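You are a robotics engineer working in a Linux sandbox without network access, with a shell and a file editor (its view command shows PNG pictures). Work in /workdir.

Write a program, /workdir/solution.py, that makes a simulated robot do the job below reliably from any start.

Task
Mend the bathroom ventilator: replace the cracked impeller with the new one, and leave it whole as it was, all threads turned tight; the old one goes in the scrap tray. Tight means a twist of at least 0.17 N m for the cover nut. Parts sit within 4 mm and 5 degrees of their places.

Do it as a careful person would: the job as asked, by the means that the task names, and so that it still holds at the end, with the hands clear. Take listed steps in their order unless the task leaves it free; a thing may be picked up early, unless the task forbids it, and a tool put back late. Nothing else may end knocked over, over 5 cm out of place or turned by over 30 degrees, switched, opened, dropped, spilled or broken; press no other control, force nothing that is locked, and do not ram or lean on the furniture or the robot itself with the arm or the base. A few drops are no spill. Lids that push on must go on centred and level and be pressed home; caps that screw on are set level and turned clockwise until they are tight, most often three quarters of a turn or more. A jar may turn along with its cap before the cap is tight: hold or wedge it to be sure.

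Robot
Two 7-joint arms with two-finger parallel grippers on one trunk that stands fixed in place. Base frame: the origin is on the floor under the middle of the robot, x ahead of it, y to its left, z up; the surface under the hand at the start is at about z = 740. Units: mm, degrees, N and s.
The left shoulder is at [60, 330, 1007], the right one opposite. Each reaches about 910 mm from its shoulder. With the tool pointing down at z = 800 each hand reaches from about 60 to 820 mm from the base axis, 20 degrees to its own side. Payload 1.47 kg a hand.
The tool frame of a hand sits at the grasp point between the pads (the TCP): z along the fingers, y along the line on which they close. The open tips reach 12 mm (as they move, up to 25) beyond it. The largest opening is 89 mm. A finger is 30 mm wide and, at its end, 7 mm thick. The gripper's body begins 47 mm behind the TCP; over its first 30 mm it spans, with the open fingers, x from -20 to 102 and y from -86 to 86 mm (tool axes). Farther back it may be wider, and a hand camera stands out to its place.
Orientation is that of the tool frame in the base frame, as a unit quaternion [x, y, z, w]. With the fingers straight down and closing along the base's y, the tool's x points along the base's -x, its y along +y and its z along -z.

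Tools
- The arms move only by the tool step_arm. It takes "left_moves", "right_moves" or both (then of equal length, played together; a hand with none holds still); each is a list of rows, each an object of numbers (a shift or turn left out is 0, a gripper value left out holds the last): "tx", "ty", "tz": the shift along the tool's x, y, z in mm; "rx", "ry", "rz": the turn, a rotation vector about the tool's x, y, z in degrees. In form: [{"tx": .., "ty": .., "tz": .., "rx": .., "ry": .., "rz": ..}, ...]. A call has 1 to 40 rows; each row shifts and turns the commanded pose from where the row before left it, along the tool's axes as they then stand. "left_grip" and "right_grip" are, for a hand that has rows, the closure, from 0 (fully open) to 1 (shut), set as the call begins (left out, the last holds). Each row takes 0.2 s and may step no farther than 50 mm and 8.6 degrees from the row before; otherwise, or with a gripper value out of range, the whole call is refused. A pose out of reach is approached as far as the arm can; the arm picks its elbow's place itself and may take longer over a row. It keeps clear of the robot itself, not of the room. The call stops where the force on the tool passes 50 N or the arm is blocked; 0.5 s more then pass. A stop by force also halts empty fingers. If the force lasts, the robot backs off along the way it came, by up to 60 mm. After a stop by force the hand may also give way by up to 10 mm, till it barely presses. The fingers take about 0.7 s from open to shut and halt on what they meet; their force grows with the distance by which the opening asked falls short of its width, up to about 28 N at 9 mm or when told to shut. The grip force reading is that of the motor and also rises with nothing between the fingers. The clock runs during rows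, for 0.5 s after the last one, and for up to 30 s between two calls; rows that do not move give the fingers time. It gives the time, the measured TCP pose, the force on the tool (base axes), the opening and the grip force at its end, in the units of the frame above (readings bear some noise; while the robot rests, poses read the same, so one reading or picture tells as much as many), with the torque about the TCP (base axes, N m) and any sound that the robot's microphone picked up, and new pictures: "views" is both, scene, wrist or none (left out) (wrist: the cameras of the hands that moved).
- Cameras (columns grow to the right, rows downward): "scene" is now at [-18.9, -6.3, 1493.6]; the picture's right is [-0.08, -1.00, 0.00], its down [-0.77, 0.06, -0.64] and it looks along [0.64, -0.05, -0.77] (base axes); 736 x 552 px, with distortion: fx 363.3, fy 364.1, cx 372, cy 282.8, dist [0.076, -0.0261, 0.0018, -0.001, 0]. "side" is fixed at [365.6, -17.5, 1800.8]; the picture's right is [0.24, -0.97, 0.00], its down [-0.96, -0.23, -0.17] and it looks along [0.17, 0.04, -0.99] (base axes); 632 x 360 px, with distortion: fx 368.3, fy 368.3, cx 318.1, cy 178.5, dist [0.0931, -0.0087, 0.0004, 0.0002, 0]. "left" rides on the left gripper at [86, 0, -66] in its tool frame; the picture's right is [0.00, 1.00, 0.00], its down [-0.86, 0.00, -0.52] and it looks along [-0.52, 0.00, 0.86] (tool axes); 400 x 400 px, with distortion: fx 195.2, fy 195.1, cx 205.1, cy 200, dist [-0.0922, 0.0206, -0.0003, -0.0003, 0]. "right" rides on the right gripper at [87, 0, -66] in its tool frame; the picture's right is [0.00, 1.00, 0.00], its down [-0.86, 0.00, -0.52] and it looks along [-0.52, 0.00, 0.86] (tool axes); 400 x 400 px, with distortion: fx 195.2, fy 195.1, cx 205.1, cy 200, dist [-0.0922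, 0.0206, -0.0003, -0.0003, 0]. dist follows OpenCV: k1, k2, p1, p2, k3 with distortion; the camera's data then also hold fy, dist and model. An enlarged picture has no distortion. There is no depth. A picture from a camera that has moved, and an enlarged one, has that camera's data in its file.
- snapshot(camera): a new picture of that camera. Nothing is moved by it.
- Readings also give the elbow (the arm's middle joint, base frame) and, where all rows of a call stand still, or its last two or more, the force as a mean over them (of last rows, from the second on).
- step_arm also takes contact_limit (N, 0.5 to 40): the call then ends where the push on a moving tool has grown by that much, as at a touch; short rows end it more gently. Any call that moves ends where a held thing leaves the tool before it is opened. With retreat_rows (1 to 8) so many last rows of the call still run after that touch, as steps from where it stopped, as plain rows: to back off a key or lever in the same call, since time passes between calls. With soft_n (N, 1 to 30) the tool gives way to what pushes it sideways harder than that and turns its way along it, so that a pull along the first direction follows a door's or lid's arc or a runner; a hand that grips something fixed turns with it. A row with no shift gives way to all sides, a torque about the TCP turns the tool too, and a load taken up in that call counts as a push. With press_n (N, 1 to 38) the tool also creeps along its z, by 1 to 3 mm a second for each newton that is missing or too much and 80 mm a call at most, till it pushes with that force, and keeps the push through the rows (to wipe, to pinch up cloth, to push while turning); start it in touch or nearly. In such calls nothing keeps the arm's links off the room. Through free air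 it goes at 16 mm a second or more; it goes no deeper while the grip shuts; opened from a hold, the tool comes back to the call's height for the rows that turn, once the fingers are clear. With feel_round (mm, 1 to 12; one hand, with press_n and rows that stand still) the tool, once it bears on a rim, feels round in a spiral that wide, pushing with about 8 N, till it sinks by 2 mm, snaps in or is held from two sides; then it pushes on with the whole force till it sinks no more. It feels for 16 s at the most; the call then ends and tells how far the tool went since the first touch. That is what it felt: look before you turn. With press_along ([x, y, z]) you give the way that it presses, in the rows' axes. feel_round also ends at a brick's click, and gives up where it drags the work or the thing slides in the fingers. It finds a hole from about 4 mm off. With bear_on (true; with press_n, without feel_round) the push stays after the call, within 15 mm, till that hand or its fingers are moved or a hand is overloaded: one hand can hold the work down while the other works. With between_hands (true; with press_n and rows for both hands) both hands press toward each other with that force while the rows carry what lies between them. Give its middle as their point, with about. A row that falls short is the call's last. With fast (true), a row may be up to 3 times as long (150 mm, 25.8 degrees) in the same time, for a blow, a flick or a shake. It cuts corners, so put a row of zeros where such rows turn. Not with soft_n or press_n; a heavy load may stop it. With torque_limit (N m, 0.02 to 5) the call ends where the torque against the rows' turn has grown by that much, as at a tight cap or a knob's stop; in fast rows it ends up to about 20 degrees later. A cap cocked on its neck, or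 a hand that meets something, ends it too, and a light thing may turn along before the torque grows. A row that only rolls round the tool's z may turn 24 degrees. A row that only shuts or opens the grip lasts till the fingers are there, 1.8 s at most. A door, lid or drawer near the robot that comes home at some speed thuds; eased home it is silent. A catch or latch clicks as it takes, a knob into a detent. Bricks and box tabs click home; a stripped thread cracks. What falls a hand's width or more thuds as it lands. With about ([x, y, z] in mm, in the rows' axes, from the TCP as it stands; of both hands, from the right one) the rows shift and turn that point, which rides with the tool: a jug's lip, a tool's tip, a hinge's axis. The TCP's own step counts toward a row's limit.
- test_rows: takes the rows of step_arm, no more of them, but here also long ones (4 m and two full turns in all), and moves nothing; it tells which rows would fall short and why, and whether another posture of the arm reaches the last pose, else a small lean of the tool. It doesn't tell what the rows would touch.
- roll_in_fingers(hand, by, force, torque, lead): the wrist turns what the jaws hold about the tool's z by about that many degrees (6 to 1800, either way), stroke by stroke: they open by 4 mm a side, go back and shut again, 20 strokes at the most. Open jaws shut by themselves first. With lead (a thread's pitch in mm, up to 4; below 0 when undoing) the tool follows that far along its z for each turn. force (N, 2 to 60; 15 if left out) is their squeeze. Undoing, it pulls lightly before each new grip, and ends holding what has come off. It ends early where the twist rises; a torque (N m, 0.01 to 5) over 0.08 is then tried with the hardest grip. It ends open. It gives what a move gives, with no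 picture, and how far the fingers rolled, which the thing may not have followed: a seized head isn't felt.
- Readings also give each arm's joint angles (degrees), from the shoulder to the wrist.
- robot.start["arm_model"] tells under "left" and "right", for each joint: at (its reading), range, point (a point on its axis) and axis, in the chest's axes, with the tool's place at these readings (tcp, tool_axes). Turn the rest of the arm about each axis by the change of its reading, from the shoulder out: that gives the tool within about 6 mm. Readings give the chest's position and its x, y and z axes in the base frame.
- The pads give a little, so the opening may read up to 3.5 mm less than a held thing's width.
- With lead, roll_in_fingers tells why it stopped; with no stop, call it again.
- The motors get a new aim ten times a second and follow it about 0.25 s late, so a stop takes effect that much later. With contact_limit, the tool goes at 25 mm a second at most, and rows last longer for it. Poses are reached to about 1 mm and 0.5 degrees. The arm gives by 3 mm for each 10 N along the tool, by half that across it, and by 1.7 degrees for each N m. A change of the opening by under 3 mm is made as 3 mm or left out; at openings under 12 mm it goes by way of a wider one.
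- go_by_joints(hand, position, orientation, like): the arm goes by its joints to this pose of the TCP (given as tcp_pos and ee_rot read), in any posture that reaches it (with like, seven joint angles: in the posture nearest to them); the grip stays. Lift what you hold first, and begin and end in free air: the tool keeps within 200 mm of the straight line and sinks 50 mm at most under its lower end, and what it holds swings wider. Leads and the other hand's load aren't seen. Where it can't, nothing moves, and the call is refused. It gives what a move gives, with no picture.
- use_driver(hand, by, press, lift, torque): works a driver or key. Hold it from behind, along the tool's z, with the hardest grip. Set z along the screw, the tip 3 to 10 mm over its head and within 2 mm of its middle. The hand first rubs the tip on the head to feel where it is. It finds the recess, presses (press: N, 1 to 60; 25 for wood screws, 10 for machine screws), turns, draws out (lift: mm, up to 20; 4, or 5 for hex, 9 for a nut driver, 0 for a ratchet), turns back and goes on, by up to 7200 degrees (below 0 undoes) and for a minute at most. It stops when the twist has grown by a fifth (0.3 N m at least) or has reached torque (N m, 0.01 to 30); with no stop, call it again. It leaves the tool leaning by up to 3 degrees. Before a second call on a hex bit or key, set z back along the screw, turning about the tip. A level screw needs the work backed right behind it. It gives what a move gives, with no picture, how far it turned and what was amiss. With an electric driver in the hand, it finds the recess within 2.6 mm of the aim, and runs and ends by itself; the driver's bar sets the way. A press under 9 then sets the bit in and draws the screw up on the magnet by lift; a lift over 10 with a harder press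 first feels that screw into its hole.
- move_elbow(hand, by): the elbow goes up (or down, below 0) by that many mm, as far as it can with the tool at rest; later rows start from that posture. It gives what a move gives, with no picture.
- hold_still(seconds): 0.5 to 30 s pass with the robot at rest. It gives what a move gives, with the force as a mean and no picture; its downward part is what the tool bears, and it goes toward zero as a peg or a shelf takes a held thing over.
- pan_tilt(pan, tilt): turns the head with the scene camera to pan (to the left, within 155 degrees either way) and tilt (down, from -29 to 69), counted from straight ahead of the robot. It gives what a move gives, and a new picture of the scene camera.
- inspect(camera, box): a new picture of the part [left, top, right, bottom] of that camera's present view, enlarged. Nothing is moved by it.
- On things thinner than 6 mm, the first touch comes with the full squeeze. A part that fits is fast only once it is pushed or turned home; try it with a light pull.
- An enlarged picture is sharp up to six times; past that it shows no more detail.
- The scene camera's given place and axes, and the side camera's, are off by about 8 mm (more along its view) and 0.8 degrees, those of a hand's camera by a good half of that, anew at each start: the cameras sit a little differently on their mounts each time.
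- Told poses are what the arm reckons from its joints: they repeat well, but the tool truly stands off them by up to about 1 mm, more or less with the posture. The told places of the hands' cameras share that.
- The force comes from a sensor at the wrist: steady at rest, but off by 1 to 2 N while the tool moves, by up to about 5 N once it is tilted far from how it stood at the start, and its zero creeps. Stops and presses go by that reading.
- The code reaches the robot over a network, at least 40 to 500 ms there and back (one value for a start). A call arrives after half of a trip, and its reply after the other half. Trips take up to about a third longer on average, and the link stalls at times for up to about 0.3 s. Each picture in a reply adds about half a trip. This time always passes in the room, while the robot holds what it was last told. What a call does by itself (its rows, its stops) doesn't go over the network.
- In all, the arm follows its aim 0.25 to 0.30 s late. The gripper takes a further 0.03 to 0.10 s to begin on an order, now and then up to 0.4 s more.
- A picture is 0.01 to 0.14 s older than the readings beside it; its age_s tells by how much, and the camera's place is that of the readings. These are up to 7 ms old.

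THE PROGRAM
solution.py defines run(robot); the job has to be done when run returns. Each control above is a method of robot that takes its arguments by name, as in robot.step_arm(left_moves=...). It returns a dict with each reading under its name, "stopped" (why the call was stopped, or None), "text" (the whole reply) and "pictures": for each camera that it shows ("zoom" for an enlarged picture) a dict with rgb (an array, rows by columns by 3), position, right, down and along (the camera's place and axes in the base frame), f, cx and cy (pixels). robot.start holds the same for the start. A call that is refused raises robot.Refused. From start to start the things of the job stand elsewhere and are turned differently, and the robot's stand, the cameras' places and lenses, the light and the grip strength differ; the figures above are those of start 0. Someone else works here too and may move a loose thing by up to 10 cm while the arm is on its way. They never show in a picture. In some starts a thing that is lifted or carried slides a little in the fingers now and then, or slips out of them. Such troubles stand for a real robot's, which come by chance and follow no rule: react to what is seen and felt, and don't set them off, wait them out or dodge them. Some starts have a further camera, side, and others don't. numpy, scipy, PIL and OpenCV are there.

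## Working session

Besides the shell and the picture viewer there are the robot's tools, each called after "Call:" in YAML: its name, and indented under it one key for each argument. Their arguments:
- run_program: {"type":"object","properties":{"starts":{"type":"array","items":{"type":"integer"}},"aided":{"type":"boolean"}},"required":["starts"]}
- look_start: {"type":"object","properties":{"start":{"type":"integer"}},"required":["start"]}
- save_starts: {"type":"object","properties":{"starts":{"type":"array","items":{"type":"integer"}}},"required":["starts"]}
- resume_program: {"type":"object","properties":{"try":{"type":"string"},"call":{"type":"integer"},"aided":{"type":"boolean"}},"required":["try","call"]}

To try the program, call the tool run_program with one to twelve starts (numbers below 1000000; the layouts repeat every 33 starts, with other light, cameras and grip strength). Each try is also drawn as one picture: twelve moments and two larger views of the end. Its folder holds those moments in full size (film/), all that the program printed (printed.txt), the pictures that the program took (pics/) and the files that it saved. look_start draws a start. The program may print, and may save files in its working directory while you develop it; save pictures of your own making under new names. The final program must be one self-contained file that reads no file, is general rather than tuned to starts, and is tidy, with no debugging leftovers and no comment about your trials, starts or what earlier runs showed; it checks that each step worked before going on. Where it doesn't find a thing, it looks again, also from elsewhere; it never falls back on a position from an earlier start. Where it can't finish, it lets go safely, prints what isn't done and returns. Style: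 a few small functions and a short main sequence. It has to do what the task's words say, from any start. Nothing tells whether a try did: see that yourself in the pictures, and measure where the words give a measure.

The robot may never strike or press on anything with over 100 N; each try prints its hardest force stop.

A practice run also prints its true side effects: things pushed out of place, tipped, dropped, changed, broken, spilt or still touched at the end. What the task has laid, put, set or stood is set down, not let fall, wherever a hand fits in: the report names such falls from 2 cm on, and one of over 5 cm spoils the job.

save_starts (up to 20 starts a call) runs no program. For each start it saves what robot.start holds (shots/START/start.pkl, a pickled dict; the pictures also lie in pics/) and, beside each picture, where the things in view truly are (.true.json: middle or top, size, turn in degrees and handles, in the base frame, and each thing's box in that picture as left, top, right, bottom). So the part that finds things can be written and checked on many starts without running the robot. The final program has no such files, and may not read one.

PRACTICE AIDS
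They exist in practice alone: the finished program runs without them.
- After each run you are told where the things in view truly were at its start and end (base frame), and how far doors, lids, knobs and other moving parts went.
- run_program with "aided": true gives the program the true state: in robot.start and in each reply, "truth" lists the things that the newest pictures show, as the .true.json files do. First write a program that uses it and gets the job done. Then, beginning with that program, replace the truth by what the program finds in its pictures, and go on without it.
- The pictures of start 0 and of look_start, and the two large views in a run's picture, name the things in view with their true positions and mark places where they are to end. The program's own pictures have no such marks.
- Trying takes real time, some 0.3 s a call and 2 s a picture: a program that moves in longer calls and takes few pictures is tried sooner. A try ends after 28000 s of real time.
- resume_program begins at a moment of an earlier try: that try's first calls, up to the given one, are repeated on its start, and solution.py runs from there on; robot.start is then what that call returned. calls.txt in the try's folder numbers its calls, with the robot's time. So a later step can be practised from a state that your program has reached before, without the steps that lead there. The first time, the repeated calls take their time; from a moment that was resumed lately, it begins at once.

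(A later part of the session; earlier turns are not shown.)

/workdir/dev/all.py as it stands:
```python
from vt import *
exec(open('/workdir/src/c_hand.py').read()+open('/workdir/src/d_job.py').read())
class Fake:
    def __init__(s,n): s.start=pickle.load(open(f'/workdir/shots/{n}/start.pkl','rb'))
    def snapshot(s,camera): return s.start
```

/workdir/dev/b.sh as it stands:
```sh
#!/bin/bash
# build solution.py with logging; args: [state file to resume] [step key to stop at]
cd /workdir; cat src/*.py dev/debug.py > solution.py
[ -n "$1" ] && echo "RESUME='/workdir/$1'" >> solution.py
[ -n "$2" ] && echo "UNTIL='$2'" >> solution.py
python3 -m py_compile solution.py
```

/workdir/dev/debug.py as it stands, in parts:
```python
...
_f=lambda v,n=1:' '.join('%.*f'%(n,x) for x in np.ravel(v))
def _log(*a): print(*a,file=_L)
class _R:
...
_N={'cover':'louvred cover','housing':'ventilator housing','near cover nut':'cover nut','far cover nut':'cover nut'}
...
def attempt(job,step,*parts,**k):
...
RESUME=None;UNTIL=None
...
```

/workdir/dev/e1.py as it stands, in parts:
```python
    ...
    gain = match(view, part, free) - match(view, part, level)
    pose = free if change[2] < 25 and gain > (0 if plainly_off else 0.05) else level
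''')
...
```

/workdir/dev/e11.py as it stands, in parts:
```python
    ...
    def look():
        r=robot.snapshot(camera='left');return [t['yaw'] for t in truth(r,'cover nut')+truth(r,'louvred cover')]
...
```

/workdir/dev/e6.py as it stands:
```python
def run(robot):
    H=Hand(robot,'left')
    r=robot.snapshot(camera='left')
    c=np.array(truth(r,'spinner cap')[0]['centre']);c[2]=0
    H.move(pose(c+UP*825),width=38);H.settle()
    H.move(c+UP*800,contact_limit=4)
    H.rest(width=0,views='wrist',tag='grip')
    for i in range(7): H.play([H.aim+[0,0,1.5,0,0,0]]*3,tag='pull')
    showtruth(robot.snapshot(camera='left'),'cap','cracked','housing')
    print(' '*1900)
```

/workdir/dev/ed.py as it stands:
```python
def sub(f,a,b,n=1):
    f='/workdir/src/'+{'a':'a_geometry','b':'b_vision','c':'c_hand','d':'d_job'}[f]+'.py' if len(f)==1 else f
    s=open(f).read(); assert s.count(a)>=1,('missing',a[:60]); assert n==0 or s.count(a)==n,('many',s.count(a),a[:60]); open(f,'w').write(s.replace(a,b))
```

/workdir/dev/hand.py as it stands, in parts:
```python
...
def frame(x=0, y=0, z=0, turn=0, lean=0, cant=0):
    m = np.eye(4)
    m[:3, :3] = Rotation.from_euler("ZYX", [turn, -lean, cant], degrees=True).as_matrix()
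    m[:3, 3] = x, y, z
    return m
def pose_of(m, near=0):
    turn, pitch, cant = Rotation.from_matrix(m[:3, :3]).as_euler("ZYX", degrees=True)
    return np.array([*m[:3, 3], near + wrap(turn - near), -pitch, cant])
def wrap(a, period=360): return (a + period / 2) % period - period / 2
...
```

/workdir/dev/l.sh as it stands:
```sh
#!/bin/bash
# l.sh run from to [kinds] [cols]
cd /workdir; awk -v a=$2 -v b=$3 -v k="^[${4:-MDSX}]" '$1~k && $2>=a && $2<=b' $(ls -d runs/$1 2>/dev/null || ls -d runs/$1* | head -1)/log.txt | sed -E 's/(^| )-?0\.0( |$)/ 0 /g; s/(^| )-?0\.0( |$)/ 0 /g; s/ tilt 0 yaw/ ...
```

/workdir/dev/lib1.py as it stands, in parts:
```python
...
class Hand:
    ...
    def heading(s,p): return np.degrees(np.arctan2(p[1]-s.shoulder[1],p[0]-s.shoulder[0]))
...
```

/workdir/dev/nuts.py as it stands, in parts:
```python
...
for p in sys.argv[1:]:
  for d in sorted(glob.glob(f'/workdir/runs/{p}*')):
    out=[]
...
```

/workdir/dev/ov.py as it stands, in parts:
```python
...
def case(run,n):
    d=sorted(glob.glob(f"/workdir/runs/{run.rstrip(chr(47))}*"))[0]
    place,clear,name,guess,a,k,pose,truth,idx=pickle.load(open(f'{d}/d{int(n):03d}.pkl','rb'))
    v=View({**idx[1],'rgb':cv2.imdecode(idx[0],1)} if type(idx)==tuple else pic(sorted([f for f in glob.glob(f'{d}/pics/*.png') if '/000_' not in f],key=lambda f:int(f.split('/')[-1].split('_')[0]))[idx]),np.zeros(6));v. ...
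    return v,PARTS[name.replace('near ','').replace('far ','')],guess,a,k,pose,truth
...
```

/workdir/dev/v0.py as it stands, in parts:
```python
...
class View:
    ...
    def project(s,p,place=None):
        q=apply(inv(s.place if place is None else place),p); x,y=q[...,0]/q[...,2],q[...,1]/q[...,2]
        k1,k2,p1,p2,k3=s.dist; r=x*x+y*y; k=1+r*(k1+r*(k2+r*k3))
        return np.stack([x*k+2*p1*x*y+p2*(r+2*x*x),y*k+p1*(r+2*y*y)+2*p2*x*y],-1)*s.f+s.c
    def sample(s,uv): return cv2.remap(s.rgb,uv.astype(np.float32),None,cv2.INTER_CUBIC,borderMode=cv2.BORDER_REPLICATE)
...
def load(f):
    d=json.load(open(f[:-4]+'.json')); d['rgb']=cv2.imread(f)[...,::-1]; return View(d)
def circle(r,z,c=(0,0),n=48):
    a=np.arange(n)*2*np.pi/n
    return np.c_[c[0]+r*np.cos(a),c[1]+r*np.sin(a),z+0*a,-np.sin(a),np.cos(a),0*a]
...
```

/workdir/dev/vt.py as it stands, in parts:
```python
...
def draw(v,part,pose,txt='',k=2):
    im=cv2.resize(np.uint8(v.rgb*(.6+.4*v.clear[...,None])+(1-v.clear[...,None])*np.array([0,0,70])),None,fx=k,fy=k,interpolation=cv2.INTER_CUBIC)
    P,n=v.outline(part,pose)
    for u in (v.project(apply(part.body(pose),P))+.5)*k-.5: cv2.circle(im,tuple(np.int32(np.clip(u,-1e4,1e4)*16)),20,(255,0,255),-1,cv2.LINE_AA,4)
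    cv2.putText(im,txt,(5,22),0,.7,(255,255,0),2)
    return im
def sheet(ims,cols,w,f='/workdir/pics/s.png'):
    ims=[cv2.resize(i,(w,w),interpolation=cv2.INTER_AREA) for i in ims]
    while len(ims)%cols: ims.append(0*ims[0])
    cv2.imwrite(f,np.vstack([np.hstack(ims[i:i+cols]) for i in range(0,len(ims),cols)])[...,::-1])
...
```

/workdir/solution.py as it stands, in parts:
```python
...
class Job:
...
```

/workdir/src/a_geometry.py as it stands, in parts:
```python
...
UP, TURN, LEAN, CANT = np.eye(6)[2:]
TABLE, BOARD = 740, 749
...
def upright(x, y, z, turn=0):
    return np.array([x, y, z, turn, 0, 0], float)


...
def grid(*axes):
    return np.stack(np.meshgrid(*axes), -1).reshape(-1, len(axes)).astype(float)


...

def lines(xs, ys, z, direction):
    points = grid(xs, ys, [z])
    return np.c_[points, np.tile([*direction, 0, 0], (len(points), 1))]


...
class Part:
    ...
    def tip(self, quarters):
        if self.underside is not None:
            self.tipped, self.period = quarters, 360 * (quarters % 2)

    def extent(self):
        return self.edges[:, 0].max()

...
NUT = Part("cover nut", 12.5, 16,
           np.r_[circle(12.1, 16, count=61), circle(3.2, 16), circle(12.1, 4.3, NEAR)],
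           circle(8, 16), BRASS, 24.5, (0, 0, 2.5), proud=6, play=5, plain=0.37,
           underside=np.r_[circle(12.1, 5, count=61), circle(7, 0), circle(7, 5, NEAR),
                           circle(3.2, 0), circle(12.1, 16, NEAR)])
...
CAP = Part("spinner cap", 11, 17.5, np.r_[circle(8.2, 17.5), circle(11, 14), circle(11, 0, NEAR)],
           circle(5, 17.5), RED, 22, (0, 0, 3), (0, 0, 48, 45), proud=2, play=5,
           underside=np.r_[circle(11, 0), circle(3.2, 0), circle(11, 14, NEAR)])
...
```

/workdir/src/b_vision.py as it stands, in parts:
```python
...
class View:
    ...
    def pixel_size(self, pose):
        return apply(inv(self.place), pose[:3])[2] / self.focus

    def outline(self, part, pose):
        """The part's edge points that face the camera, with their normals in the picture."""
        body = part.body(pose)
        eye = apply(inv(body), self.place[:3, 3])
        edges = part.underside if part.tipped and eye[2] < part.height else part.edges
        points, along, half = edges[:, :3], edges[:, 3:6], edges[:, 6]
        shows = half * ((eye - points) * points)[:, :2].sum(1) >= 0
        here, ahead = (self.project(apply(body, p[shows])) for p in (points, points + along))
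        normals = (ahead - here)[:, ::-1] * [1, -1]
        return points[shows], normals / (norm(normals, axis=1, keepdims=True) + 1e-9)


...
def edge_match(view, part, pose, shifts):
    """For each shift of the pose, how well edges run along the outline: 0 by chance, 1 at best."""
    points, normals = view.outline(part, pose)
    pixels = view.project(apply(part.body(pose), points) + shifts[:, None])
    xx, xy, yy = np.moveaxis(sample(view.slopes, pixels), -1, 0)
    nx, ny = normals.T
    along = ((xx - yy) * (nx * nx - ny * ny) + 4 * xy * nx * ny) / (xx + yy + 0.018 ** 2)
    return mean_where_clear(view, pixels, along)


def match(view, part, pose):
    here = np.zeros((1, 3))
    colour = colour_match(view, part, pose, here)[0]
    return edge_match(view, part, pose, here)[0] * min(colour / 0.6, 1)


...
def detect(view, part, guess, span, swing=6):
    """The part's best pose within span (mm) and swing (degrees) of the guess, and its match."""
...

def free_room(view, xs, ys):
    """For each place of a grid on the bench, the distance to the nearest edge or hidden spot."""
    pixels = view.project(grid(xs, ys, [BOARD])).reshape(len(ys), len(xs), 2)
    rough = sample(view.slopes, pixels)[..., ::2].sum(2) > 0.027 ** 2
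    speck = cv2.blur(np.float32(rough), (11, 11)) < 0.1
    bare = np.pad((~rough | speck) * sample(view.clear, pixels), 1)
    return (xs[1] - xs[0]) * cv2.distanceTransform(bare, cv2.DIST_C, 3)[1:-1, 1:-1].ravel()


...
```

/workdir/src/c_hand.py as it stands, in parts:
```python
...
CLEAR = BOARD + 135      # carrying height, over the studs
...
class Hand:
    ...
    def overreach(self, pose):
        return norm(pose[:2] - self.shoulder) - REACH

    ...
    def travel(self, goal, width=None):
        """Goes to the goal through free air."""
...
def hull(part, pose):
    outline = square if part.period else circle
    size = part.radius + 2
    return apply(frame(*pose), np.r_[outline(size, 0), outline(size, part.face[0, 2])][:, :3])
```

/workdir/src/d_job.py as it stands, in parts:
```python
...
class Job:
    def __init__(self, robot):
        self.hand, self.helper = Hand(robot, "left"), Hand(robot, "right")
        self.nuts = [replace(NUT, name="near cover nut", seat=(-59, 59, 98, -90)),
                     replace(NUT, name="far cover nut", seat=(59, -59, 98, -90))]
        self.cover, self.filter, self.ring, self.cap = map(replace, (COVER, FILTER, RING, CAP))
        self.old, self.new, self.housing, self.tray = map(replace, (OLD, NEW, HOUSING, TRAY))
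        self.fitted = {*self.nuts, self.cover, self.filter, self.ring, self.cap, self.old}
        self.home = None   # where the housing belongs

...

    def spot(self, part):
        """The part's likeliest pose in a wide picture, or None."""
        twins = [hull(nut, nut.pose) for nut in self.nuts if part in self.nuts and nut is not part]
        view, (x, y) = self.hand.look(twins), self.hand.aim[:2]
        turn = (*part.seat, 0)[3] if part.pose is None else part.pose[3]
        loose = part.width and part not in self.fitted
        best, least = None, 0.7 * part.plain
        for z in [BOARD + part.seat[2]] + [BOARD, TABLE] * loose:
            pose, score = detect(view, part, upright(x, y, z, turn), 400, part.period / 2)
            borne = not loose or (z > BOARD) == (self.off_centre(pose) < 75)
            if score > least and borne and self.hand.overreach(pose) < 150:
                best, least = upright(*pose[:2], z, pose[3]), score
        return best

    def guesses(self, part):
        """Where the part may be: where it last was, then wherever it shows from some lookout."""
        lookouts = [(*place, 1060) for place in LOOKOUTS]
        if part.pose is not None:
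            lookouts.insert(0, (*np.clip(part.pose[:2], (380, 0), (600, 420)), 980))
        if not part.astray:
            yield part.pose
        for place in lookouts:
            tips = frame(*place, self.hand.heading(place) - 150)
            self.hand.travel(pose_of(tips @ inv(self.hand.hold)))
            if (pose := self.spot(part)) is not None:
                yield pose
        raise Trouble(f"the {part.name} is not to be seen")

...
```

```bash
cd /workdir && grep -E "^D 1(3[6-9]|[4-7][0-9]) " runs/040_start32/log.txt | sed -E 's/\|d .*\|free[^|]*//; s/\|true.*//; s/far cover //' | awk '$4>0.25' | cut -c1-80; cat dev/ov.py; ls runs/040_start32/pics | grep -E "^1[3-7].*png" | tr '\n' ' '; python - <<'E'
import cv2,numpy as np,glob
P='/workdir/runs/040_start32/pics/'
ims=[]
for n in (136,138,140,152):
    f=glob.glob(P+'%03d*.png'%n)[0]; ims.append(cv2.resize(cv2.imread(f),(480,480)))
cv2.imwrite('/workdir/pics/f32.png',np.vstack([np.hstack(ims[:2]),np.hstack(ims[2:])]))
E
```

```text
D 136 nut 0.46 437.9 397.1 749.0 55.9 31.6 27.2 
D 136 nut 0.45 435.3 402.8 740.1 55.9 24.5 27.7 
D 138 nut* 0.68 440.5 413.8 743.4 180.3 14.2 0.0 
D 138 nut* 0.56 446.1 421.1 765.7 181.0 12.8 0.0 
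D 140 nut* 0.79 444.1 431.7 743.3 177.8 -34.9 3.8 
D 152 nut* 0.75 787.4 73.9 740.5 189.6 -42.9 -0.9 
D 162 nut* 0.79 714.8 281.0 847.0 96.6 0.0 -0.0 
D 162 nut* 0.77 841.4 300.4 749.0 96.8 0.0 0.0 
D 162 nut* 0.77 836.0 300.2 740.0 96.5 0.0 -0.0 
D 168 nut* 0.84 820.9 658.5 753.8 90.7 -136.0 -0.3 
# ov.py run call call ... : overlays of logged detections
from all import *
PARTS={p.name:p for p in (NUT,COVER,FILTER,RING,CAP,NEW,OLD,HOUSING,TRAY)}
def case(run,n):
    d=sorted(glob.glob(f"/workdir/runs/{run.rstrip(chr(47))}*"))[0]
    place,clear,name,guess,a,k,pose,truth,idx=pickle.load(open(f'{d}/d{int(n):03d}.pkl','rb'))
    v=View({**idx[1],'rgb':cv2.imdecode(idx[0],1)} if type(idx)==tuple else pic(sorted([f for f in glob.glob(f'{d}/pics/*.png') if '/000_' not in f],key=lambda f:int(f.split('/')[-1].split('_')[0]))[idx]),np.zeros(6));v.place=place;v.clear=cv2.imdecode(clear,0)
    return v,PARTS[name.replace('near ','').replace('far ','')],guess,a,k,pose,truth
if __name__=='__main__':
    ims=[]
    for n in sys.argv[2:]:
        v,part,guess,a,k,pose,truth=case(sys.argv[1],n);ims.append(draw(v,part,pose,n))
    sheet(ims,min(len(ims),4),400)
167_left.png 169_left.png 172_zoom.png 174_zoom.png Traceback (most recent call last):
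  File "<stdin>", line 5, in <module>
IndexError: list index out of range
```

View /workdir/pics/f32.png

```text
The path /workdir/pics/f32.png does not exist. Please provide a valid path.
```

```bash
cd /workdir/dev && cat all.py; PYTHONPATH=. python ov.py 040_start32 136 138 140 150 152 162; ls -t /workdir/pics | head -3
```

```text
from vt import *
exec(open('/workdir/src/c_hand.py').read()+open('/workdir/src/d_job.py').read())
class Fake:
    def __init__(s,n): s.start=pickle.load(open(f'/workdir/shots/{n}/start.pkl','rb'))
    def snapshot(s,camera): return s.start
s.png
s2.png
scenes1.pngTraceback (most recent call last):
  File "/workdir/dev/ov.py", line 2, in <module>
    from all import *
  File "/workdir/dev/all.py", line 1, in <module>
    from vt import *
  File "/workdir/dev/vt.py", line 2, in <module>
    exec(open('/workdir/src/a_geometry.py').read()+open('/workdir/src/b_vision.py').read())
    ~~~~^^^^^^^^^^^^^^^^^^^^^^^^^^^^^^^^^^^^^^^^^^^^^^^^^^^^^^^^^^^^^^^^^^^^^^^^^^^^^^^^^^^
  File "<string>", line 10, in <module>
ModuleNotFoundError: No module named 'cv2'
```

```bash
cd /workdir/dev && echo $PYTHONPATH; cat vt.py; PYTHONPATH=$PYTHONPATH:. python ov.py 040_start32 136 138 140 150 152 162; ls -lt /workdir/pics | head -3
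```

```text
import json,glob,sys,time,pickle
exec(open('/workdir/src/a_geometry.py').read()+open('/workdir/src/b_vision.py').read())
np.set_printoptions(precision=2,suppress=True,linewidth=200)
def pic(f):
    d=json.load(open(f[:-4]+'.json')); d['rgb']=cv2.imread(f)[...,::-1]; return d
def draw(v,part,pose,txt='',k=2):
    im=cv2.resize(np.uint8(v.rgb*(.6+.4*v.clear[...,None])+(1-v.clear[...,None])*np.array([0,0,70])),None,fx=k,fy=k,interpolation=cv2.INTER_CUBIC)
    P,n=v.outline(part,pose)
    for u in (v.project(apply(part.body(pose),P))+.5)*k-.5: cv2.circle(im,tuple(np.int32(np.clip(u,-1e4,1e4)*16)),20,(255,0,255),-1,cv2.LINE_AA,4)
    cv2.putText(im,txt,(5,22),0,.7,(255,255,0),2)
    return im
def sheet(ims,cols,w,f='/workdir/pics/s.png'):
    ims=[cv2.resize(i,(w,w),interpolation=cv2.INTER_AREA) for i in ims]
    while len(ims)%cols: ims.append(0*ims[0])
    cv2.imwrite(f,np.vstack([np.hstack(ims[i:i+cols]) for i in range(0,len(ims),cols)])[...,::-1])
m=np.load('/workdir/dev/mount0.npy');M=frame(*m[:3]);M[:3,:3]=Rotation.from_rotvec(m[3:],degrees=True).as_matrix();mount=pose_of(M)
R='/workdir/runs/%03d_start0/pics/%s.png'
CAM=np.eye(4);CAM[:3]=np.c_[[0,1,0],[-.857,0,-.515],[-.515,0,.857],[85.6,.3,-65.7]]
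TCP=frame(z=24,cant=180)
def fingers(width):
    half, rise = width / 2, 12.5 * ((width - 14) / 75) ** 2
    finger = np.r_[grid([-16, 17], [half - 1, half + 10], [rise - 2]),
                   grid([-16, 17], [half - 1, half + 16], [rise + 20]),
                   grid([-16, 22], [half - 1, half + 24], [rise + 45])]
    link = np.r_[finger[-4:], grid([-16, 22], [half, 75], [75])]
    body = grid([-20, 42], [-50, 50], [75])
    return [finger, link, finger * [1, -1, 1], link * [1, -1, 1], body]
def hview(f,w,mount=mount):
    v=View(pic(f),mount);H=v.told@inv(CAM)@inv(TCP)
    return View(pic(f),mount,[apply(H,c) for c in fingers(w)]),H
total 7908
-rw-r--r-- 1 agent agent  917840 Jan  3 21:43 s.png
-rw-r--r-- 1 agent agent  479857 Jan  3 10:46 s2.png
```

View /workdir/pics/s.png

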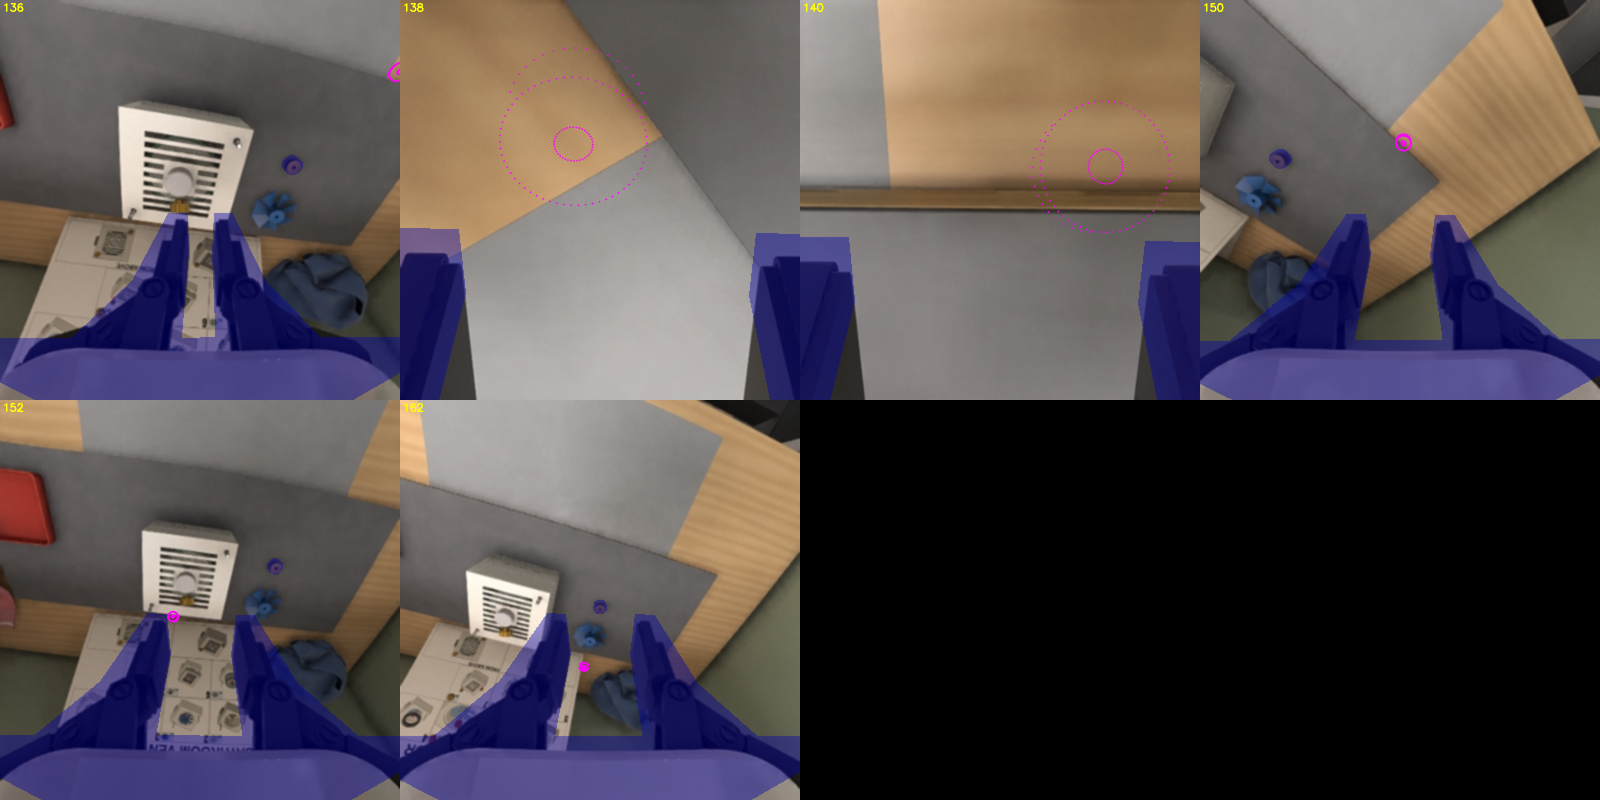

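```bash
cd /workdir/dev
cat > t30.py <<'E'
from ov import *
from multiprocessing import Pool
def speck(view,part,places):
    hue,sat,val=np.moveaxis(view.hsv,-1,0);w,sp=part.colour[:2]
    tint=np.float32(sat*val/(val+0.1)*np.exp(-(wrap(hue-w)/(1.5*sp))**2))*view.clear
    inner,outer=(sample(tint,view.project(places[:,None]+circle(r,0,count=16)[:,:3])) for r in (7,24))
    return inner.mean(1)-np.sort(outer)[:,-2]
def one(d):
    out={'cover nut':([],[]),'spinner cap':([],[])}
    for f in sorted(glob.glob(d+'/d*.pkl')):
        try: v,_,guess,a,k,pose,truth=case(d.split('/')[-1]+'/',f[-7:-4])
        except Exception as e: continue
        if v.enlarged or not truth: continue
        for p in (NUT,CAP):
            T=[np.array(x['centre'],float) for x in truth if x['name']==p.name]
            P=grid(np.arange(300,830,5),np.arange(-200,600,5),[757])
            px=v.project(P);keep=sample(v.clear,px)>0
            for c in T:
                keep&=norm(px-v.project(c),axis=1)>25/v.pixel_size(c)
                if sample(v.clear,v.project(c+circle(14,0)[:,:3])).all(): out[p.name][0].append((round(float(speck(v,p,c+grid([-3,0,3],[-3,0,3],[0])).max()),2),int(f[-7:-4])))
            s=speck(v,p,P[keep]);out[p.name][1].append((round(float(s.max()),2),int(f[-7:-4]),*map(int,P[keep][s.argmax()][:2])))
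    return d[14:]+' '+' | '.join('T%s m%.2f F%s'%(sorted(t)[:1],np.median([x[0] for x in t] or [0]),sorted(f)[-1:]) for t,f in out.values()).replace(', ',',')
if __name__=='__main__':
    D=[d for p in ('024','025','027','040') for d in sorted(glob.glob(f'/workdir/runs/{p}*'))]
    for r in Pool(4).map(one,D): print(r)
E
sed -i 's#d=sorted(glob.glob(f"/workdir/runs/{run.rstrip(chr(47))}\*"))\[0\]#d=sorted(glob.glob(f"/workdir/runs/{run.rstrip(chr(47))}*"),key=len)[0]#' ov.py; nproc; time PYTHONPATH=$PYTHONPATH:. python t30.py
```

```text
2
024_start1 T[(0.31,14)] m0.43 F[(0.19,10,775,-130)] | T[(0.52,297)] m0.53 F[(0.03,223,620,-200)]
024_start16 T[(0.11,298)] m0.46 F[(0.12,12,825,-70)] | T[(0.52,191)] m0.53 F[(0.06,16,550,-155)]
024_start17 T[(0.09,14)] m0.42 F[(0.14,10,790,-80)] | T[(0.32,208)] m0.54 F[(0.05,14,485,-170)]
024_start7 T[(0.29,14)] m0.50 F[(0.1,188,820,30)] | T[(0.47,188)] m0.51 F[(0.1,14,560,-145)]
025_start10 T[(0.11,14)] m0.47 F[(0.21,10,780,-180)] | T[(0.5,156)] m0.51 F[(0.02,14,785,30)]
025_start11 T[(0.29,6)] m0.44 F[(0.07,294,650,165)] | T[(0.49,187)] m0.52 F[(0.03,218,660,-145)]
025_start2 T[(0.13,16)] m0.43 F[(0.19,323,795,510)] | T[(0.13,227)] m0.56 F[(0.52,12,625,-110)]
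025_start3 T[(0.29,20)] m0.45 F[(0.09,238,820,10)] | T[(0.52,173)] m0.53 F[(0.08,204,440,25)]
025_start4 T[(0.18,14)] m0.40 F[(0.16,10,785,-120)] | T[(0.49,214)] m0.52 F[(0.03,14,500,-200)]
025_start5 T[(0.12,14)] m0.45 F[(0.08,311,655,165)] | T[(0.52,173)] m0.54 F[(0.04,6,670,-175)]
025_start6 T[(0.29,284)] m0.44 F[(0.15,312,485,420)] | T[(0.51,194)] m0.54 F[(0.06,14,550,-150)]
025_start8 T[(0.06,18)] m0.41 F[(0.08,213,825,105)] | T[(0.54,172)] m0.55 F[(0.09,16,540,-160)]
027_start12 T[(0.23,8)] m0.44 F[(0.12,339,815,20)] | T[(0.51,177)] m0.56 F[(0.42,18,580,-95)]
027_start13 T[(0.11,16)] m0.42 F[(0.09,287,635,125)] | T[(0.54,160)] m0.55 F[(0.13,14,555,-200)]
027_start14 T[(0.26,16)] m0.39 F[(0.14,12,790,-75)] | T[(0.52,159)] m0.55 F[(0.33,18,585,-55)]
027_start15 T[(0.26,16)] m0.41 F[(0.09,328,650,170)] | T[(0.53,173)] m0.54 F[(0.14,16,650,-135)]
027_start18 T[(0.2,18)] m0.41 F[(0.12,12,785,-115)] | T[(0.52,185)] m0.55 F[(0.22,185,555,-125)]
027_start19 T[(0.27,8)] m0.43 F[(0.08,318,385,-50)] | T[(0.52,195)] m0.54 F[(0.07,16,655,-145)]
027_start33 T[(0.25,26)] m0.41 F[(0.15,264,795,505)] | T[(0.53,173)] m0.54 F[(0.19,16,610,-185)]
027_start42 T[(-0.0,223)] m0.45 F[(0.19,282,785,425)] | T[(0.53,175)] m0.55 F[(0.03,12,825,560)]
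040_start32 T[(0.27,18)] m0.40 F[(0.22,136,445,385)] | T[] m0.00 F[(0.22,136,610,-190)]
040_start501 T[(0.15,14)] m0.44 F[(0.09,296,650,170)] | T[(0.53,187)] m0.56 F[(0.08,14,655,-145)]
040_start502 T[(0.14,14)] m0.41 F[(0.09,372,650,170)] | T[(0.55,243)] m0.57 F[(0.22,14,660,-145)]
040_start503 T[(0.21,16)] m0.43 F[(0.09,297,650,165)] | T[(0.53,280)] m0.55 F[(0.08,14,655,-145)]
040_start504 T[(0.2,14)] m0.40 F[(0.16,10,785,-180)] | T[(0.53,190)] m0.56 F[(0.02,435,595,-70)]
040_start505 T[(0.27,6)] m0.44 F[(0.15,10,785,-185)] | T[(0.54,157)] m0.56 F[(0.03,229,780,-185)]
040_start506 T[(0.33,20)] m0.44 F[(0.07,324,650,170)] | T[(0.52,174)] m0.55 F[(0.04,16,540,-165)]
040_start507 T[(0.07,18)] m0.42 F[(0.11,10,785,-90)] | T[(0.51,177)] m0.55 F[(0.38,18,585,-110)]
040_start508 T[(0.1,273)] m0.42 F[(0.14,10,825,-125)] | T[(0.52,180)] m0.55 F[(0.06,211,580,310)]
040_start509 T[(0.26,202)] m0.42 F[(0.18,253,785,505)] | T[(0.52,163)] m0.55 F[(0.25,16,595,-45)]
real	0m37.790s
user	1m5.978s
sys	0m8.217s
```

```bash
cd /workdir/dev && cat ../src/*.py > solution_v040.py && PYTHONPATH=$PYTHONPATH:. python - <<'E'
from ed import *
sub('b','''        edges = part.underside if part.tipped and eye[2] < part.height else part.edges
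''','''        edges = part.underside if part.tipped and eye[2] < part.height else part.edges
        if part.tipped % 2:
            edges = np.r_[edges, flanks(part.extent(), np.linspace(6, 13, 25), eye)]
''')
sub('a','''def lines(xs, ys, z, direction):''','''def flanks(radius, zs, eye):
    """The two straight sides of a cylinder, as seen from the eye."""
    side = radius * np.array([-eye[1], eye[0]]) / norm(eye[:2])
    return np.array([(*way * side, z, 0, 0, 1, 0) for way in (-1, 1) for z in zs])


def lines(xs, ys, z, direction):''')
sub('b','''    along = ((xx - yy) * (nx * nx - ny * ny) + 4 * xy * nx * ny) / (xx + yy + 0.018 ** 2)
''','''    cos, sin = (term - term.mean() for term in (nx * nx - ny * ny, 2 * nx * ny))
    along = ((xx - yy) * cos + 2 * xy * sin) / (xx + yy + 0.018 ** 2)
''')
sub('b','''    pose = free if change[2] < 25 and gain''','''    pose = free if change.max() < 25 and gain''')
sub('b','''def free_room(view, xs, ys):''','''def speck_match(view, part, places):
    """For each place, how far a speck of the part's colour stands out from all round it."""
    hue, saturation, value = np.moveaxis(view.hsv, -1, 0)
    likeness = np.exp(-(wrap(hue - part.colour[0]) / (1.5 * part.colour[1])) ** 2)
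    tint = likeness * saturation * value / (value + 0.1) * view.clear
    tinted = sample(tint, view.project(places)) > 0.15
    inner, outer = (sample(tint, view.project(places[tinted, None] + circle(r, 0, count=16)[:, :3]))
                    for r in (7, 24))
    scores = np.zeros(len(places))
    scores[tinted] = inner.mean(1) - np.sort(outer)[:, -2]
    return scores


def find_speck(views, part, places):
    """The middle of a small part, whichever way up, if it shows in at least two views."""
    scores = np.sort([speck_match(view, part, places) for view in views], axis=0)
    total = np.where(scores[-2] > 0.1, np.maximum(scores - 0.1, 0).sum(0), 0)
    if not total.any():
        return None
    peak = (total > 0.85 * total.max()) & (norm(places - places[total.argmax()], axis=1) < 25)
    return places[peak].mean(0)


def free_room(view, xs, ys):''')
sub('d','''    def spot(self, part):
        """The part's likeliest pose in a wide picture, or None."""
        twins = [hull(nut, nut.pose) for nut in self.nuts if part in self.nuts and nut is not part]
        view, (x, y) = self.hand.look(twins), self.hand.aim[:2]
''','''    def look_from(self, place, turn, ignore=()):
        tips = frame(*place, self.hand.heading(place) + turn)
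        self.hand.travel(pose_of(tips @ inv(self.hand.hold)))
        return self.hand.look(ignore)

    def spot_small(self, part, lookout):
        """About where a nut or the cap is, whatever it lies on, or None."""
        twins = [hull(nut, nut.pose) for nut in self.nuts if part in self.nuts and nut is not part]
        views = [self.look_from(lookout, turn, twins) for turn in range(-150, 151, 75)]
        offsets = np.arange(-300, 300, 4)
        places = grid(lookout[0] + offsets, lookout[1] + offsets, np.arange(TABLE, CLEAR, 6))
        middle = find_speck(views, part, places)
        if middle is None or self.hand.overreach(middle) > 150:
            return None
        return upright(*middle[:2], max(middle[2] - 11, TABLE), part.pose[3])

    def spot_large(self, part, lookout):
        """The part's likeliest pose in a wide picture, or None."""
        view, (x, y) = self.look_from(lookout, -150), lookout[:2]
''')
sub('d','''        for place in lookouts:
            tips = frame(*place, self.hand.heading(place) - 150)
            self.hand.travel(pose_of(tips @ inv(self.hand.hold)))
            if (pose := self.spot(part)) is not None:
''','''        spot = self.spot_large if part.underside is None else self.spot_small
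        for lookout in lookouts:
            if (pose := spot(part, lookout)) is not None:
''')
E
cat > t31.py <<'E'
from ov import *
import solution_v040 as O
from multiprocessing import Pool
OP={p.name:p for p in (O.NUT,O.COVER,O.FILTER,O.RING,O.CAP,O.NEW,O.OLD,O.HOUSING,O.TRAY)}
def one(d):
    out=[];n=0
    star={int(l.split()[1]) for l in open(d+'/log.txt') if l.startswith('D') and '*' in l}
    for f in sorted(glob.glob(d+'/d*.pkl')):
        if int(f[-7:-4]) in star: continue
        v,p,guess,a,k,pose,truth=case(d.split('/')[-1]+'/',f[-7:-4])
        if a and a[0]>100: continue
        q,s=detect(v,p,guess,*a,**k);n+=1
        v.__class__=O.View;so=O.match(v,OP[p.name],pose)
        if max(s,so)>p.plain and (abs(s-so)>.06 or abs(q-pose)[:3].max()>.7 or min(s,so)<p.plain): out.append('%s %s %.2f>%.2f d%.1f'%(f[-7:-4],p.name[-6:],so,s,abs(q-pose)[:3].max()))
    return d[14:]+' n%d '%n+'; '.join(out)
if __name__=='__main__':
    for r in Pool(2).map(one,[d for p in sys.argv[1:] for d in sorted(glob.glob(f'/workdir/runs/{p}*'))]): print(r)
E
time PYTHONPATH=$PYTHONPATH:. python t31.py 040; grep -l '^D [0-9]* .*\*' ../runs/*/log.txt | while read f; do echo $f $(grep '^D [0-9]* .*\*' $f | awk '{print $2}' | uniq); done
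```

```text
040_start32 n16 
040_start501 n74 
040_start502 n77 235 filter 0.73>0.68 d1.4
040_start503 n74 
040_start504 n74 099 er nut 0.56>0.51 d1.8; 146 cover 0.69>0.79 d2.4
040_start505 n74 
040_start506 n78 
040_start507 n74 
040_start508 n74 
040_start509 n67 102 er nut 0.71>0.73 d1.7
../runs/022_start9/log.txt 221 231 233 257 267 269 271 273
../runs/023_start9/log.txt 223 250 252 263 288 314 333 335 346 363
../runs/024_start7/log.txt 250
../runs/025_start5/log.txt 396
../runs/025_start6/log.txt 376
../runs/027_start15/log.txt 219 364
../runs/029_start23/log.txt 119 121 132 153 171 173 184 205
../runs/040_start32/log.txt 138 140 150 152 158 160 162 168
../runs/040_start502/log.txt 134 150 152 163 184 190
real	1m49.130s
user	3m15.072s
sys	0m1.197s
```

```bash
cd /workdir/dev && cat > t32.py <<'E'
from ov import *
C={'023_start9':(223,250,263,314,333,346),'024_start7':(250,),'025_start5':(396,),'025_start6':(376,),'027_start15':(219,364),'029_start23':(119,121,132,153,171,173,184,205),'040_start32':(138,140),'040_start502':(134,150,152,163,184,190)}
if sys.argv[1:]: C={sys.argv[1]:list(map(int,sys.argv[2:]))}
for r,ns in C.items():
  for n in ns:
    try: v,p,guess,a,k,pose,truth=case(r+'/',n)
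    except Exception: continue
    if not v.enlarged: continue
    p=replace(p);best=[]
    g=guess-9*UP*(len(a)>1)
    for q in range(3):
        p.tip(q);best.append(max(detect(v,p,g+z*UP,18,180 if q else 6)[1] for z in (-9,0,9)))
    T=sorted([x for x in truth if x['name']==p.name],key=lambda x:norm(x['centre']-g[:3]))[:1]
    print(r[4:],n,p.name[-3:],np.array(best),[(x['tilt'],round(norm(x['centre']-g[:3]))) for x in T])
E
PYTHONPATH=$PYTHONPATH:. python t32.py; cd ..; ls runs/040_start32/state*; cat dev/exp_tip.py
```

```text
start9 223 nut [0.75 0.43 0.33] [(1, 9)]
start9 250 nut [0.44 0.47 0.67] [(180, 8)]
start9 263 nut [0.52 0.36 0.77] [(180, 7)]
start9 314 cap [0.26 0.35 0.46] [(0, 8)]
start9 333 cap [0.48 0.83 0.36] [(90, 20)]
start9 346 cap [0.4  0.92 0.41] [(90, 12)]
start7 250 cap [0.86 0.47 0.55] [(0, 18)]
start5 396 nut [0.57 0.32 0.25] [(0, 15)]
start6 376 nut [0.69 0.32 0.33] [(0, 9)]
start15 219 cap [0.86 0.51 0.54] [(0, 18)]
start15 364 nut [0.7  0.31 0.29] [(0, 13)]
start23 119 nut [0.46 0.4  0.78] [(180, 10)]
start23 121 nut [0.48 0.37 0.78] [(180, 7)]
start23 132 nut [0.39 0.4  0.7 ] [(180, 7)]
start23 153 nut [0.72 0.32 0.3 ] [(0, 9)]
start23 171 nut [0.46 0.34 0.7 ] [(180, 9)]
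start23 173 nut [0.47 0.4  0.7 ] [(180, 7)]
start23 184 nut [0.45 0.33 0.7 ] [(180, 6)]
start23 205 nut [0.72 0.33 0.3 ] [(0, 8)]
start32 138 nut [0.1  0.45 0.08] [(0, 206)]
start32 140 nut [0.11 0.21 0.12] [(0, 214)]
start502 134 nut [0.74 0.32 0.31] [(0, 2)]
start502 150 nut [0.5  0.38 0.72] [(180, 5)]
start502 152 nut [0.53 0.39 0.7 ] [(180, 7)]
start502 163 nut [0.5  0.49 0.76] [(180, 6)]
start502 184 nut [0 0 0] [(0, 186)]
start502 190 nut [0.74 0.33 0.34] [(0, 2)]
runs/040_start32/state000.pkl
runs/040_start32/state020.pkl
runs/040_start32/state052.pkl
runs/040_start32/state094.pkl
runs/040_start32/state170.pkl

def run(robot):
    _S['resume']=_p.load(open(RESUME,'rb'));_S['n']=int(RESUME[-7:-4]);_S['resume']['key']='prep'
    job=Job(_R(robot))
    def prep(): job.tray.pose=upright(555,-300,749,-90)
    def topple(part):
        job.take(part,part.pose);part.tip(N[0]);job.stand_up(part)
    attempt(job,prep);N=[0]
    for part,n in ((job.nuts[1],2),(job.cap,1)):
        N[0]=n
        attempt(job,topple,part);attempt(job,job.take_off,part)
_m2=Hand.move
def _m3(s,*g,**k):
    r=_m2(s,*g,**k)
    if abs(s.aim[4])>20 and k.get('width') is not None: s.robot.snapshot(camera='scene')
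    return r
Hand.move=_m3
```

```bash
cd /workdir && cat > dev/exp_slip.py <<'E'

def run(robot):
    _S['resume']=_p.load(open(RESUME,'rb'));_S['n']=128;_S['resume']['key']='prep'
    job=Job(_R(robot));nut=job.nuts[1];job.hand.shut=True
    def prep(): job.fitted.discard(nut);nut.pose,nut.astray=upright(639,122,884,56),True
    attempt(job,prep)
    attempt(job,job.take_off,nut)
E
cat >> dev/debug.py <<'E'
_fs=find_speck
def find_speck(views,part,places):
    t=_t.time();m=_fs(views,part,places);_log('D',_S['pic'],'speck',part.name,None if m is None else _f(m),[(x['centre'],x['tilt']) for x in _S['truth'] if x['name']==_N.get(part.name,part.name)],'%.1f s.'%(_t.time()-t));return m
E
dev/b.sh runs/040_start32/state094.pkl; cat dev/exp_slip.py >> solution.py
```

```text
(no output)
```

Call:
resume_program:
  try: "040_start32"
  call: 128
  aided: true

```text
start 32: the program ran to its end; ended at 602 s after 103 calls; force stops 0; side effects: none; picture: runs/041_start32/film.png
truly, at the start (base frame, mm): new impeller middle [502.0, 98.0, 762.0], turned -166.0 degrees; inlet ring middle [645.0, 90.0, 814.0], turned -90.0 degrees; dust filter middle [645.0, 90.0, 829.0], turned -90.0 degrees; louvred cover middle [645.0, 90.0, 836.0], turned -90.0 degrees; cover nut middle [586.0, 149.0, 855.0], turned -90.0 degrees; cover nut middle [704.0, 31.0, 855.0], turned -90.0 degrees; scrap top [555.0, -250.0, 753.0], turned -90.0 degrees; scrap tray middle [555.0, -250.0, 762.0], turned -90.0 degrees; letter flap of flat 7 middle [512.0, -496.0, 1040.0], turned to -0.0 degrees (shut 0.0, open 80.0); letter box door of flat 7 middle [512.0, -496.0, 1007.0], turned to 0.0 degrees (shut 0.0, open 88.0); letter box door of flat 5 middle [512.0, -496.0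, 1132.0], turned to 0.0 degrees (shut 0.0, open 88.0); letter box lock of flat 5 middle [412.0, -510.0, 1115.0], turned to 0.0 degrees (shut 0.0, open 90.0); letter box lock of flat 7 middle [412.0, -510.0, 990.0], turned to 0.0 degrees (shut 0.0, open 90.0); letter flap of flat 8 middle [242.0, -496.0, 1040.0], turned to -0.0 degrees (shut 0.0, open 80.0); letter box door of flat 8 middle [242.0, -496.0, 1007.0], turned to 0.0 degrees (shut 0.0, open 88.0); letter box door of flat 6 middle [242.0, -496.0, 1132.0], turned to 0.0 degrees (shut 0.0, open 88.0)
truly, at the end (base frame, mm): new impeller middle [707.0, 285.0, 762.0], turned 59.0 degrees; inlet ring middle [626.0, 99.0, 814.0], turned -90.0 degrees; dust filter middle [626.0, 99.0, 829.0], turned -90.0 degrees; louvred cover middle [626.0, 99.0, 836.0], turned -90.0 degrees; cover nut middle [610.0, 284.0, 757.0], turned -7.0 degrees; cover nut middle [659.0, 103.0, 857.0], turned -100.0 degrees; scrap top [555.0, -250.0, 753.0], turned -90.0 degrees; ventilator housing middle [626.0, 93.0, 807.0], turned -90.0 degrees; work board middle [615.0, 90.0, 744.0], turned -90.0 degrees; letter box door of flat 8 middle [242.0, -496.0, 1007.0], turned to 0.0 degrees (shut 0.0, open 88.0); letter flap of flat 8 middle [242.0, -496.0, 1040.0], turned to -0.0 degrees (shut 0.0, open 80.0); letter box lock of flat 7 middle [412.0, -510.0, 990.0], turned to 0.0 degrees (shut 0.0, open 90.0); leaflet middle [890.0, 79.0, 873.0], turned -89.0 degrees; letter box door of flat 6 middle [242.0, -496.0, 1132.0], turned to 0.0 degrees (shut 0.0, open 88.0); letter box lock of flat 5 middle [412.0, -510.0, 1115.0], turned to 0.0 degrees (shut 0.0, open 90.0); letter flap of flat 6 middle [242.0, -496.0, 1165.0], turned to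 -0.0 degrees (shut 0.0, open 80.0)
truly, parts that move: letter flap of flat 7 turns from 0 (shut) to 80 (open) degrees: -0 at the start, -0 to -0 on the way, -0 at the end; letter box door of flat 7 turns from 0 (shut) to 88 (open) degrees: 0 at the start, 0 to 0 on the way, 0 at the end; letter box door of flat 5 turns from 0 (shut) to 88 (open) degrees: 0 at the start, 0 to 0 on the way, 0 at the end; letter box lock of flat 5 turns from 0 (shut) to 90 (open) degrees: 0 at the start, 0 to 0 on the way, 0 at the end; letter box lock of flat 7 turns from 0 (shut) to 90 (open) degrees: 0 at the start, 0 to 0 on the way, 0 at the end; letter flap of flat 8 turns from 0 (shut) to 80 (open) degrees: -0 at the start, -0 to -0 on the way, -0 at the end; letter box door of flat 8 turns from 0 (shut) to 88 (open) degrees: 0 at the start, 0 to 0 on the way, 0 at the end; letter box door of flat 6 turns from 0 (shut) to 88 (open) degrees: 0 at the start, 0 to 0 on the way, 0 at the end
take off far cover nut: the fingers met something at the far cover nut
take off far cover nut: the fingers met something at the far cover nut
take off far cover nut: the fingers met something at the far cover nut
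take off far cover nut: the fingers met something at the far cover nut
take off far cover nut: the fingers met something at the far cover nut
```

```bash
cd /workdir; grep speck runs/041_start32/log.txt | cut -c1-150 | head -3; dev/l.sh 041_start32 145 152 MDX 200 | sed -E 's/\|d .*\|free[^|]*//; s/far cover //' | cut -c1-150 | tail -14; cd dev; n=$(grep -B4 "^X" ../runs/041_start32/log.txt | grep ^D | head -1 | awk '{print $2}'); PYTHONPATH=$PYTHONPATH:. python - $n <<'E'
from ov import *
n=int(sys.argv[1]);ims=[]
for i in (n-2,n):
    v,p,guess,a,k,pose,truth=case('041_start32',i);p=replace(p);p.tip(1);ims.append(draw(v,p,case('041_start32',n)[5],str(i)))
sheet(ims,2,400)
E
```

```text
D 144 speck far cover nut 660.8 104.0 852.2 [([610.0, 284.0, 757.0], 0), ([659.0, 103.0, 857.0], 60)] 0.6 s.
D 163 speck far cover nut 661.5 103.9 852.9 [([610.0, 284.0, 757.0], 0), ([659.0, 103.0, 857.0], 60)] 0.6 s.
D 182 speck far cover nut 660.9 103.4 853.1 [([610.0, 284.0, 757.0], 0), ([659.0, 103.0, 857.0], 59)] 0.6 s.
D 146 nut 0.47 666.6 103.9 849.0 0.2 -5.7 -1.7 |true 659 103 857 tilt 60 yaw -95.0 err 8.4 1.2 0
D 146 nut* 0.20 660.9 99.5 834.7 88.3 -0.6 -12.4 |true 659 103 857 tilt 60 yaw -95.0 err -0.8 -3.3 -10.1
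D 146 nut* 0.31 661.8 105.8 841.2 95.2 0 0 |true 659 103 857 tilt 60 yaw -95.0 err 2.8 2.8 -3.3
D 146 nut* 0.30 665.5 99.9 844.9 -82.8 0.4 1.8 |true 659 103 857 tilt 60 yaw -95.0 err 6.1 -3.1 0.4
D 146 nut** 0.12 651.1 103.7 832.2 0.2 0 0 |true 659 103 857 tilt 60 yaw -95.0 err -7.9 0.7 -16.8
D 146 nut** 0.27 666.5 104.3 848.0 0.2 -3.5 -0.1 |true 659 103 857 tilt 60 yaw -95.0 err 8.0 1.3 -1.0
D 146 nut** 0.23 668.9 104.4 850.2 0.2 0 0 |true 659 103 857 tilt 60 yaw -95.0 err 9.9 1.4 1.2
147l travel @ 660.8 106.0 893.9 0.2 -0.1 -0.1 |e -0.3 -0.5 -0.3 0.1 |F 0 -0.7 -0.1 |T 0.01 |w 40.8 
D 148 nut 0.51 661.2 105.4 844.4 0.2 -14.3 3.4 |true 659 103 857 tilt 60 yaw -95.0 err 4.2 1.9 -4.9
149l travel @ 660.6 106.0 874.9 -0.2 -13.2 3.2 |e -0.6 0.6 0.5 -0.4 |F 0.1 -0.8 -0.7 |T -0.01 |w 40.8 
150l lower @ 660.2 105.1 848.3 -0.2 -13.1 3.2 |e -1.0 -0.3 3.9 -0.4 |F -0.4 -0.6 0.2 |T -0.02 |w 40.8 r10 force   
151l straddle @ 660.1 105.7 877.7 -0.2 -13.1 3.2 |e -0.1 0.6 -0.6 0 |F -0.1 -0.9 -0.9 |T -0.02 |w 40.8 
X 151 the fingers met something at the nut
152l travel @ 417.2 248.8 1091.0 -167.9 -0.1 0 |e 0.2 -0.4 1.0 -0.2 |F 0.4 -0.7 0 |T 0.01 |w 40.8 
```

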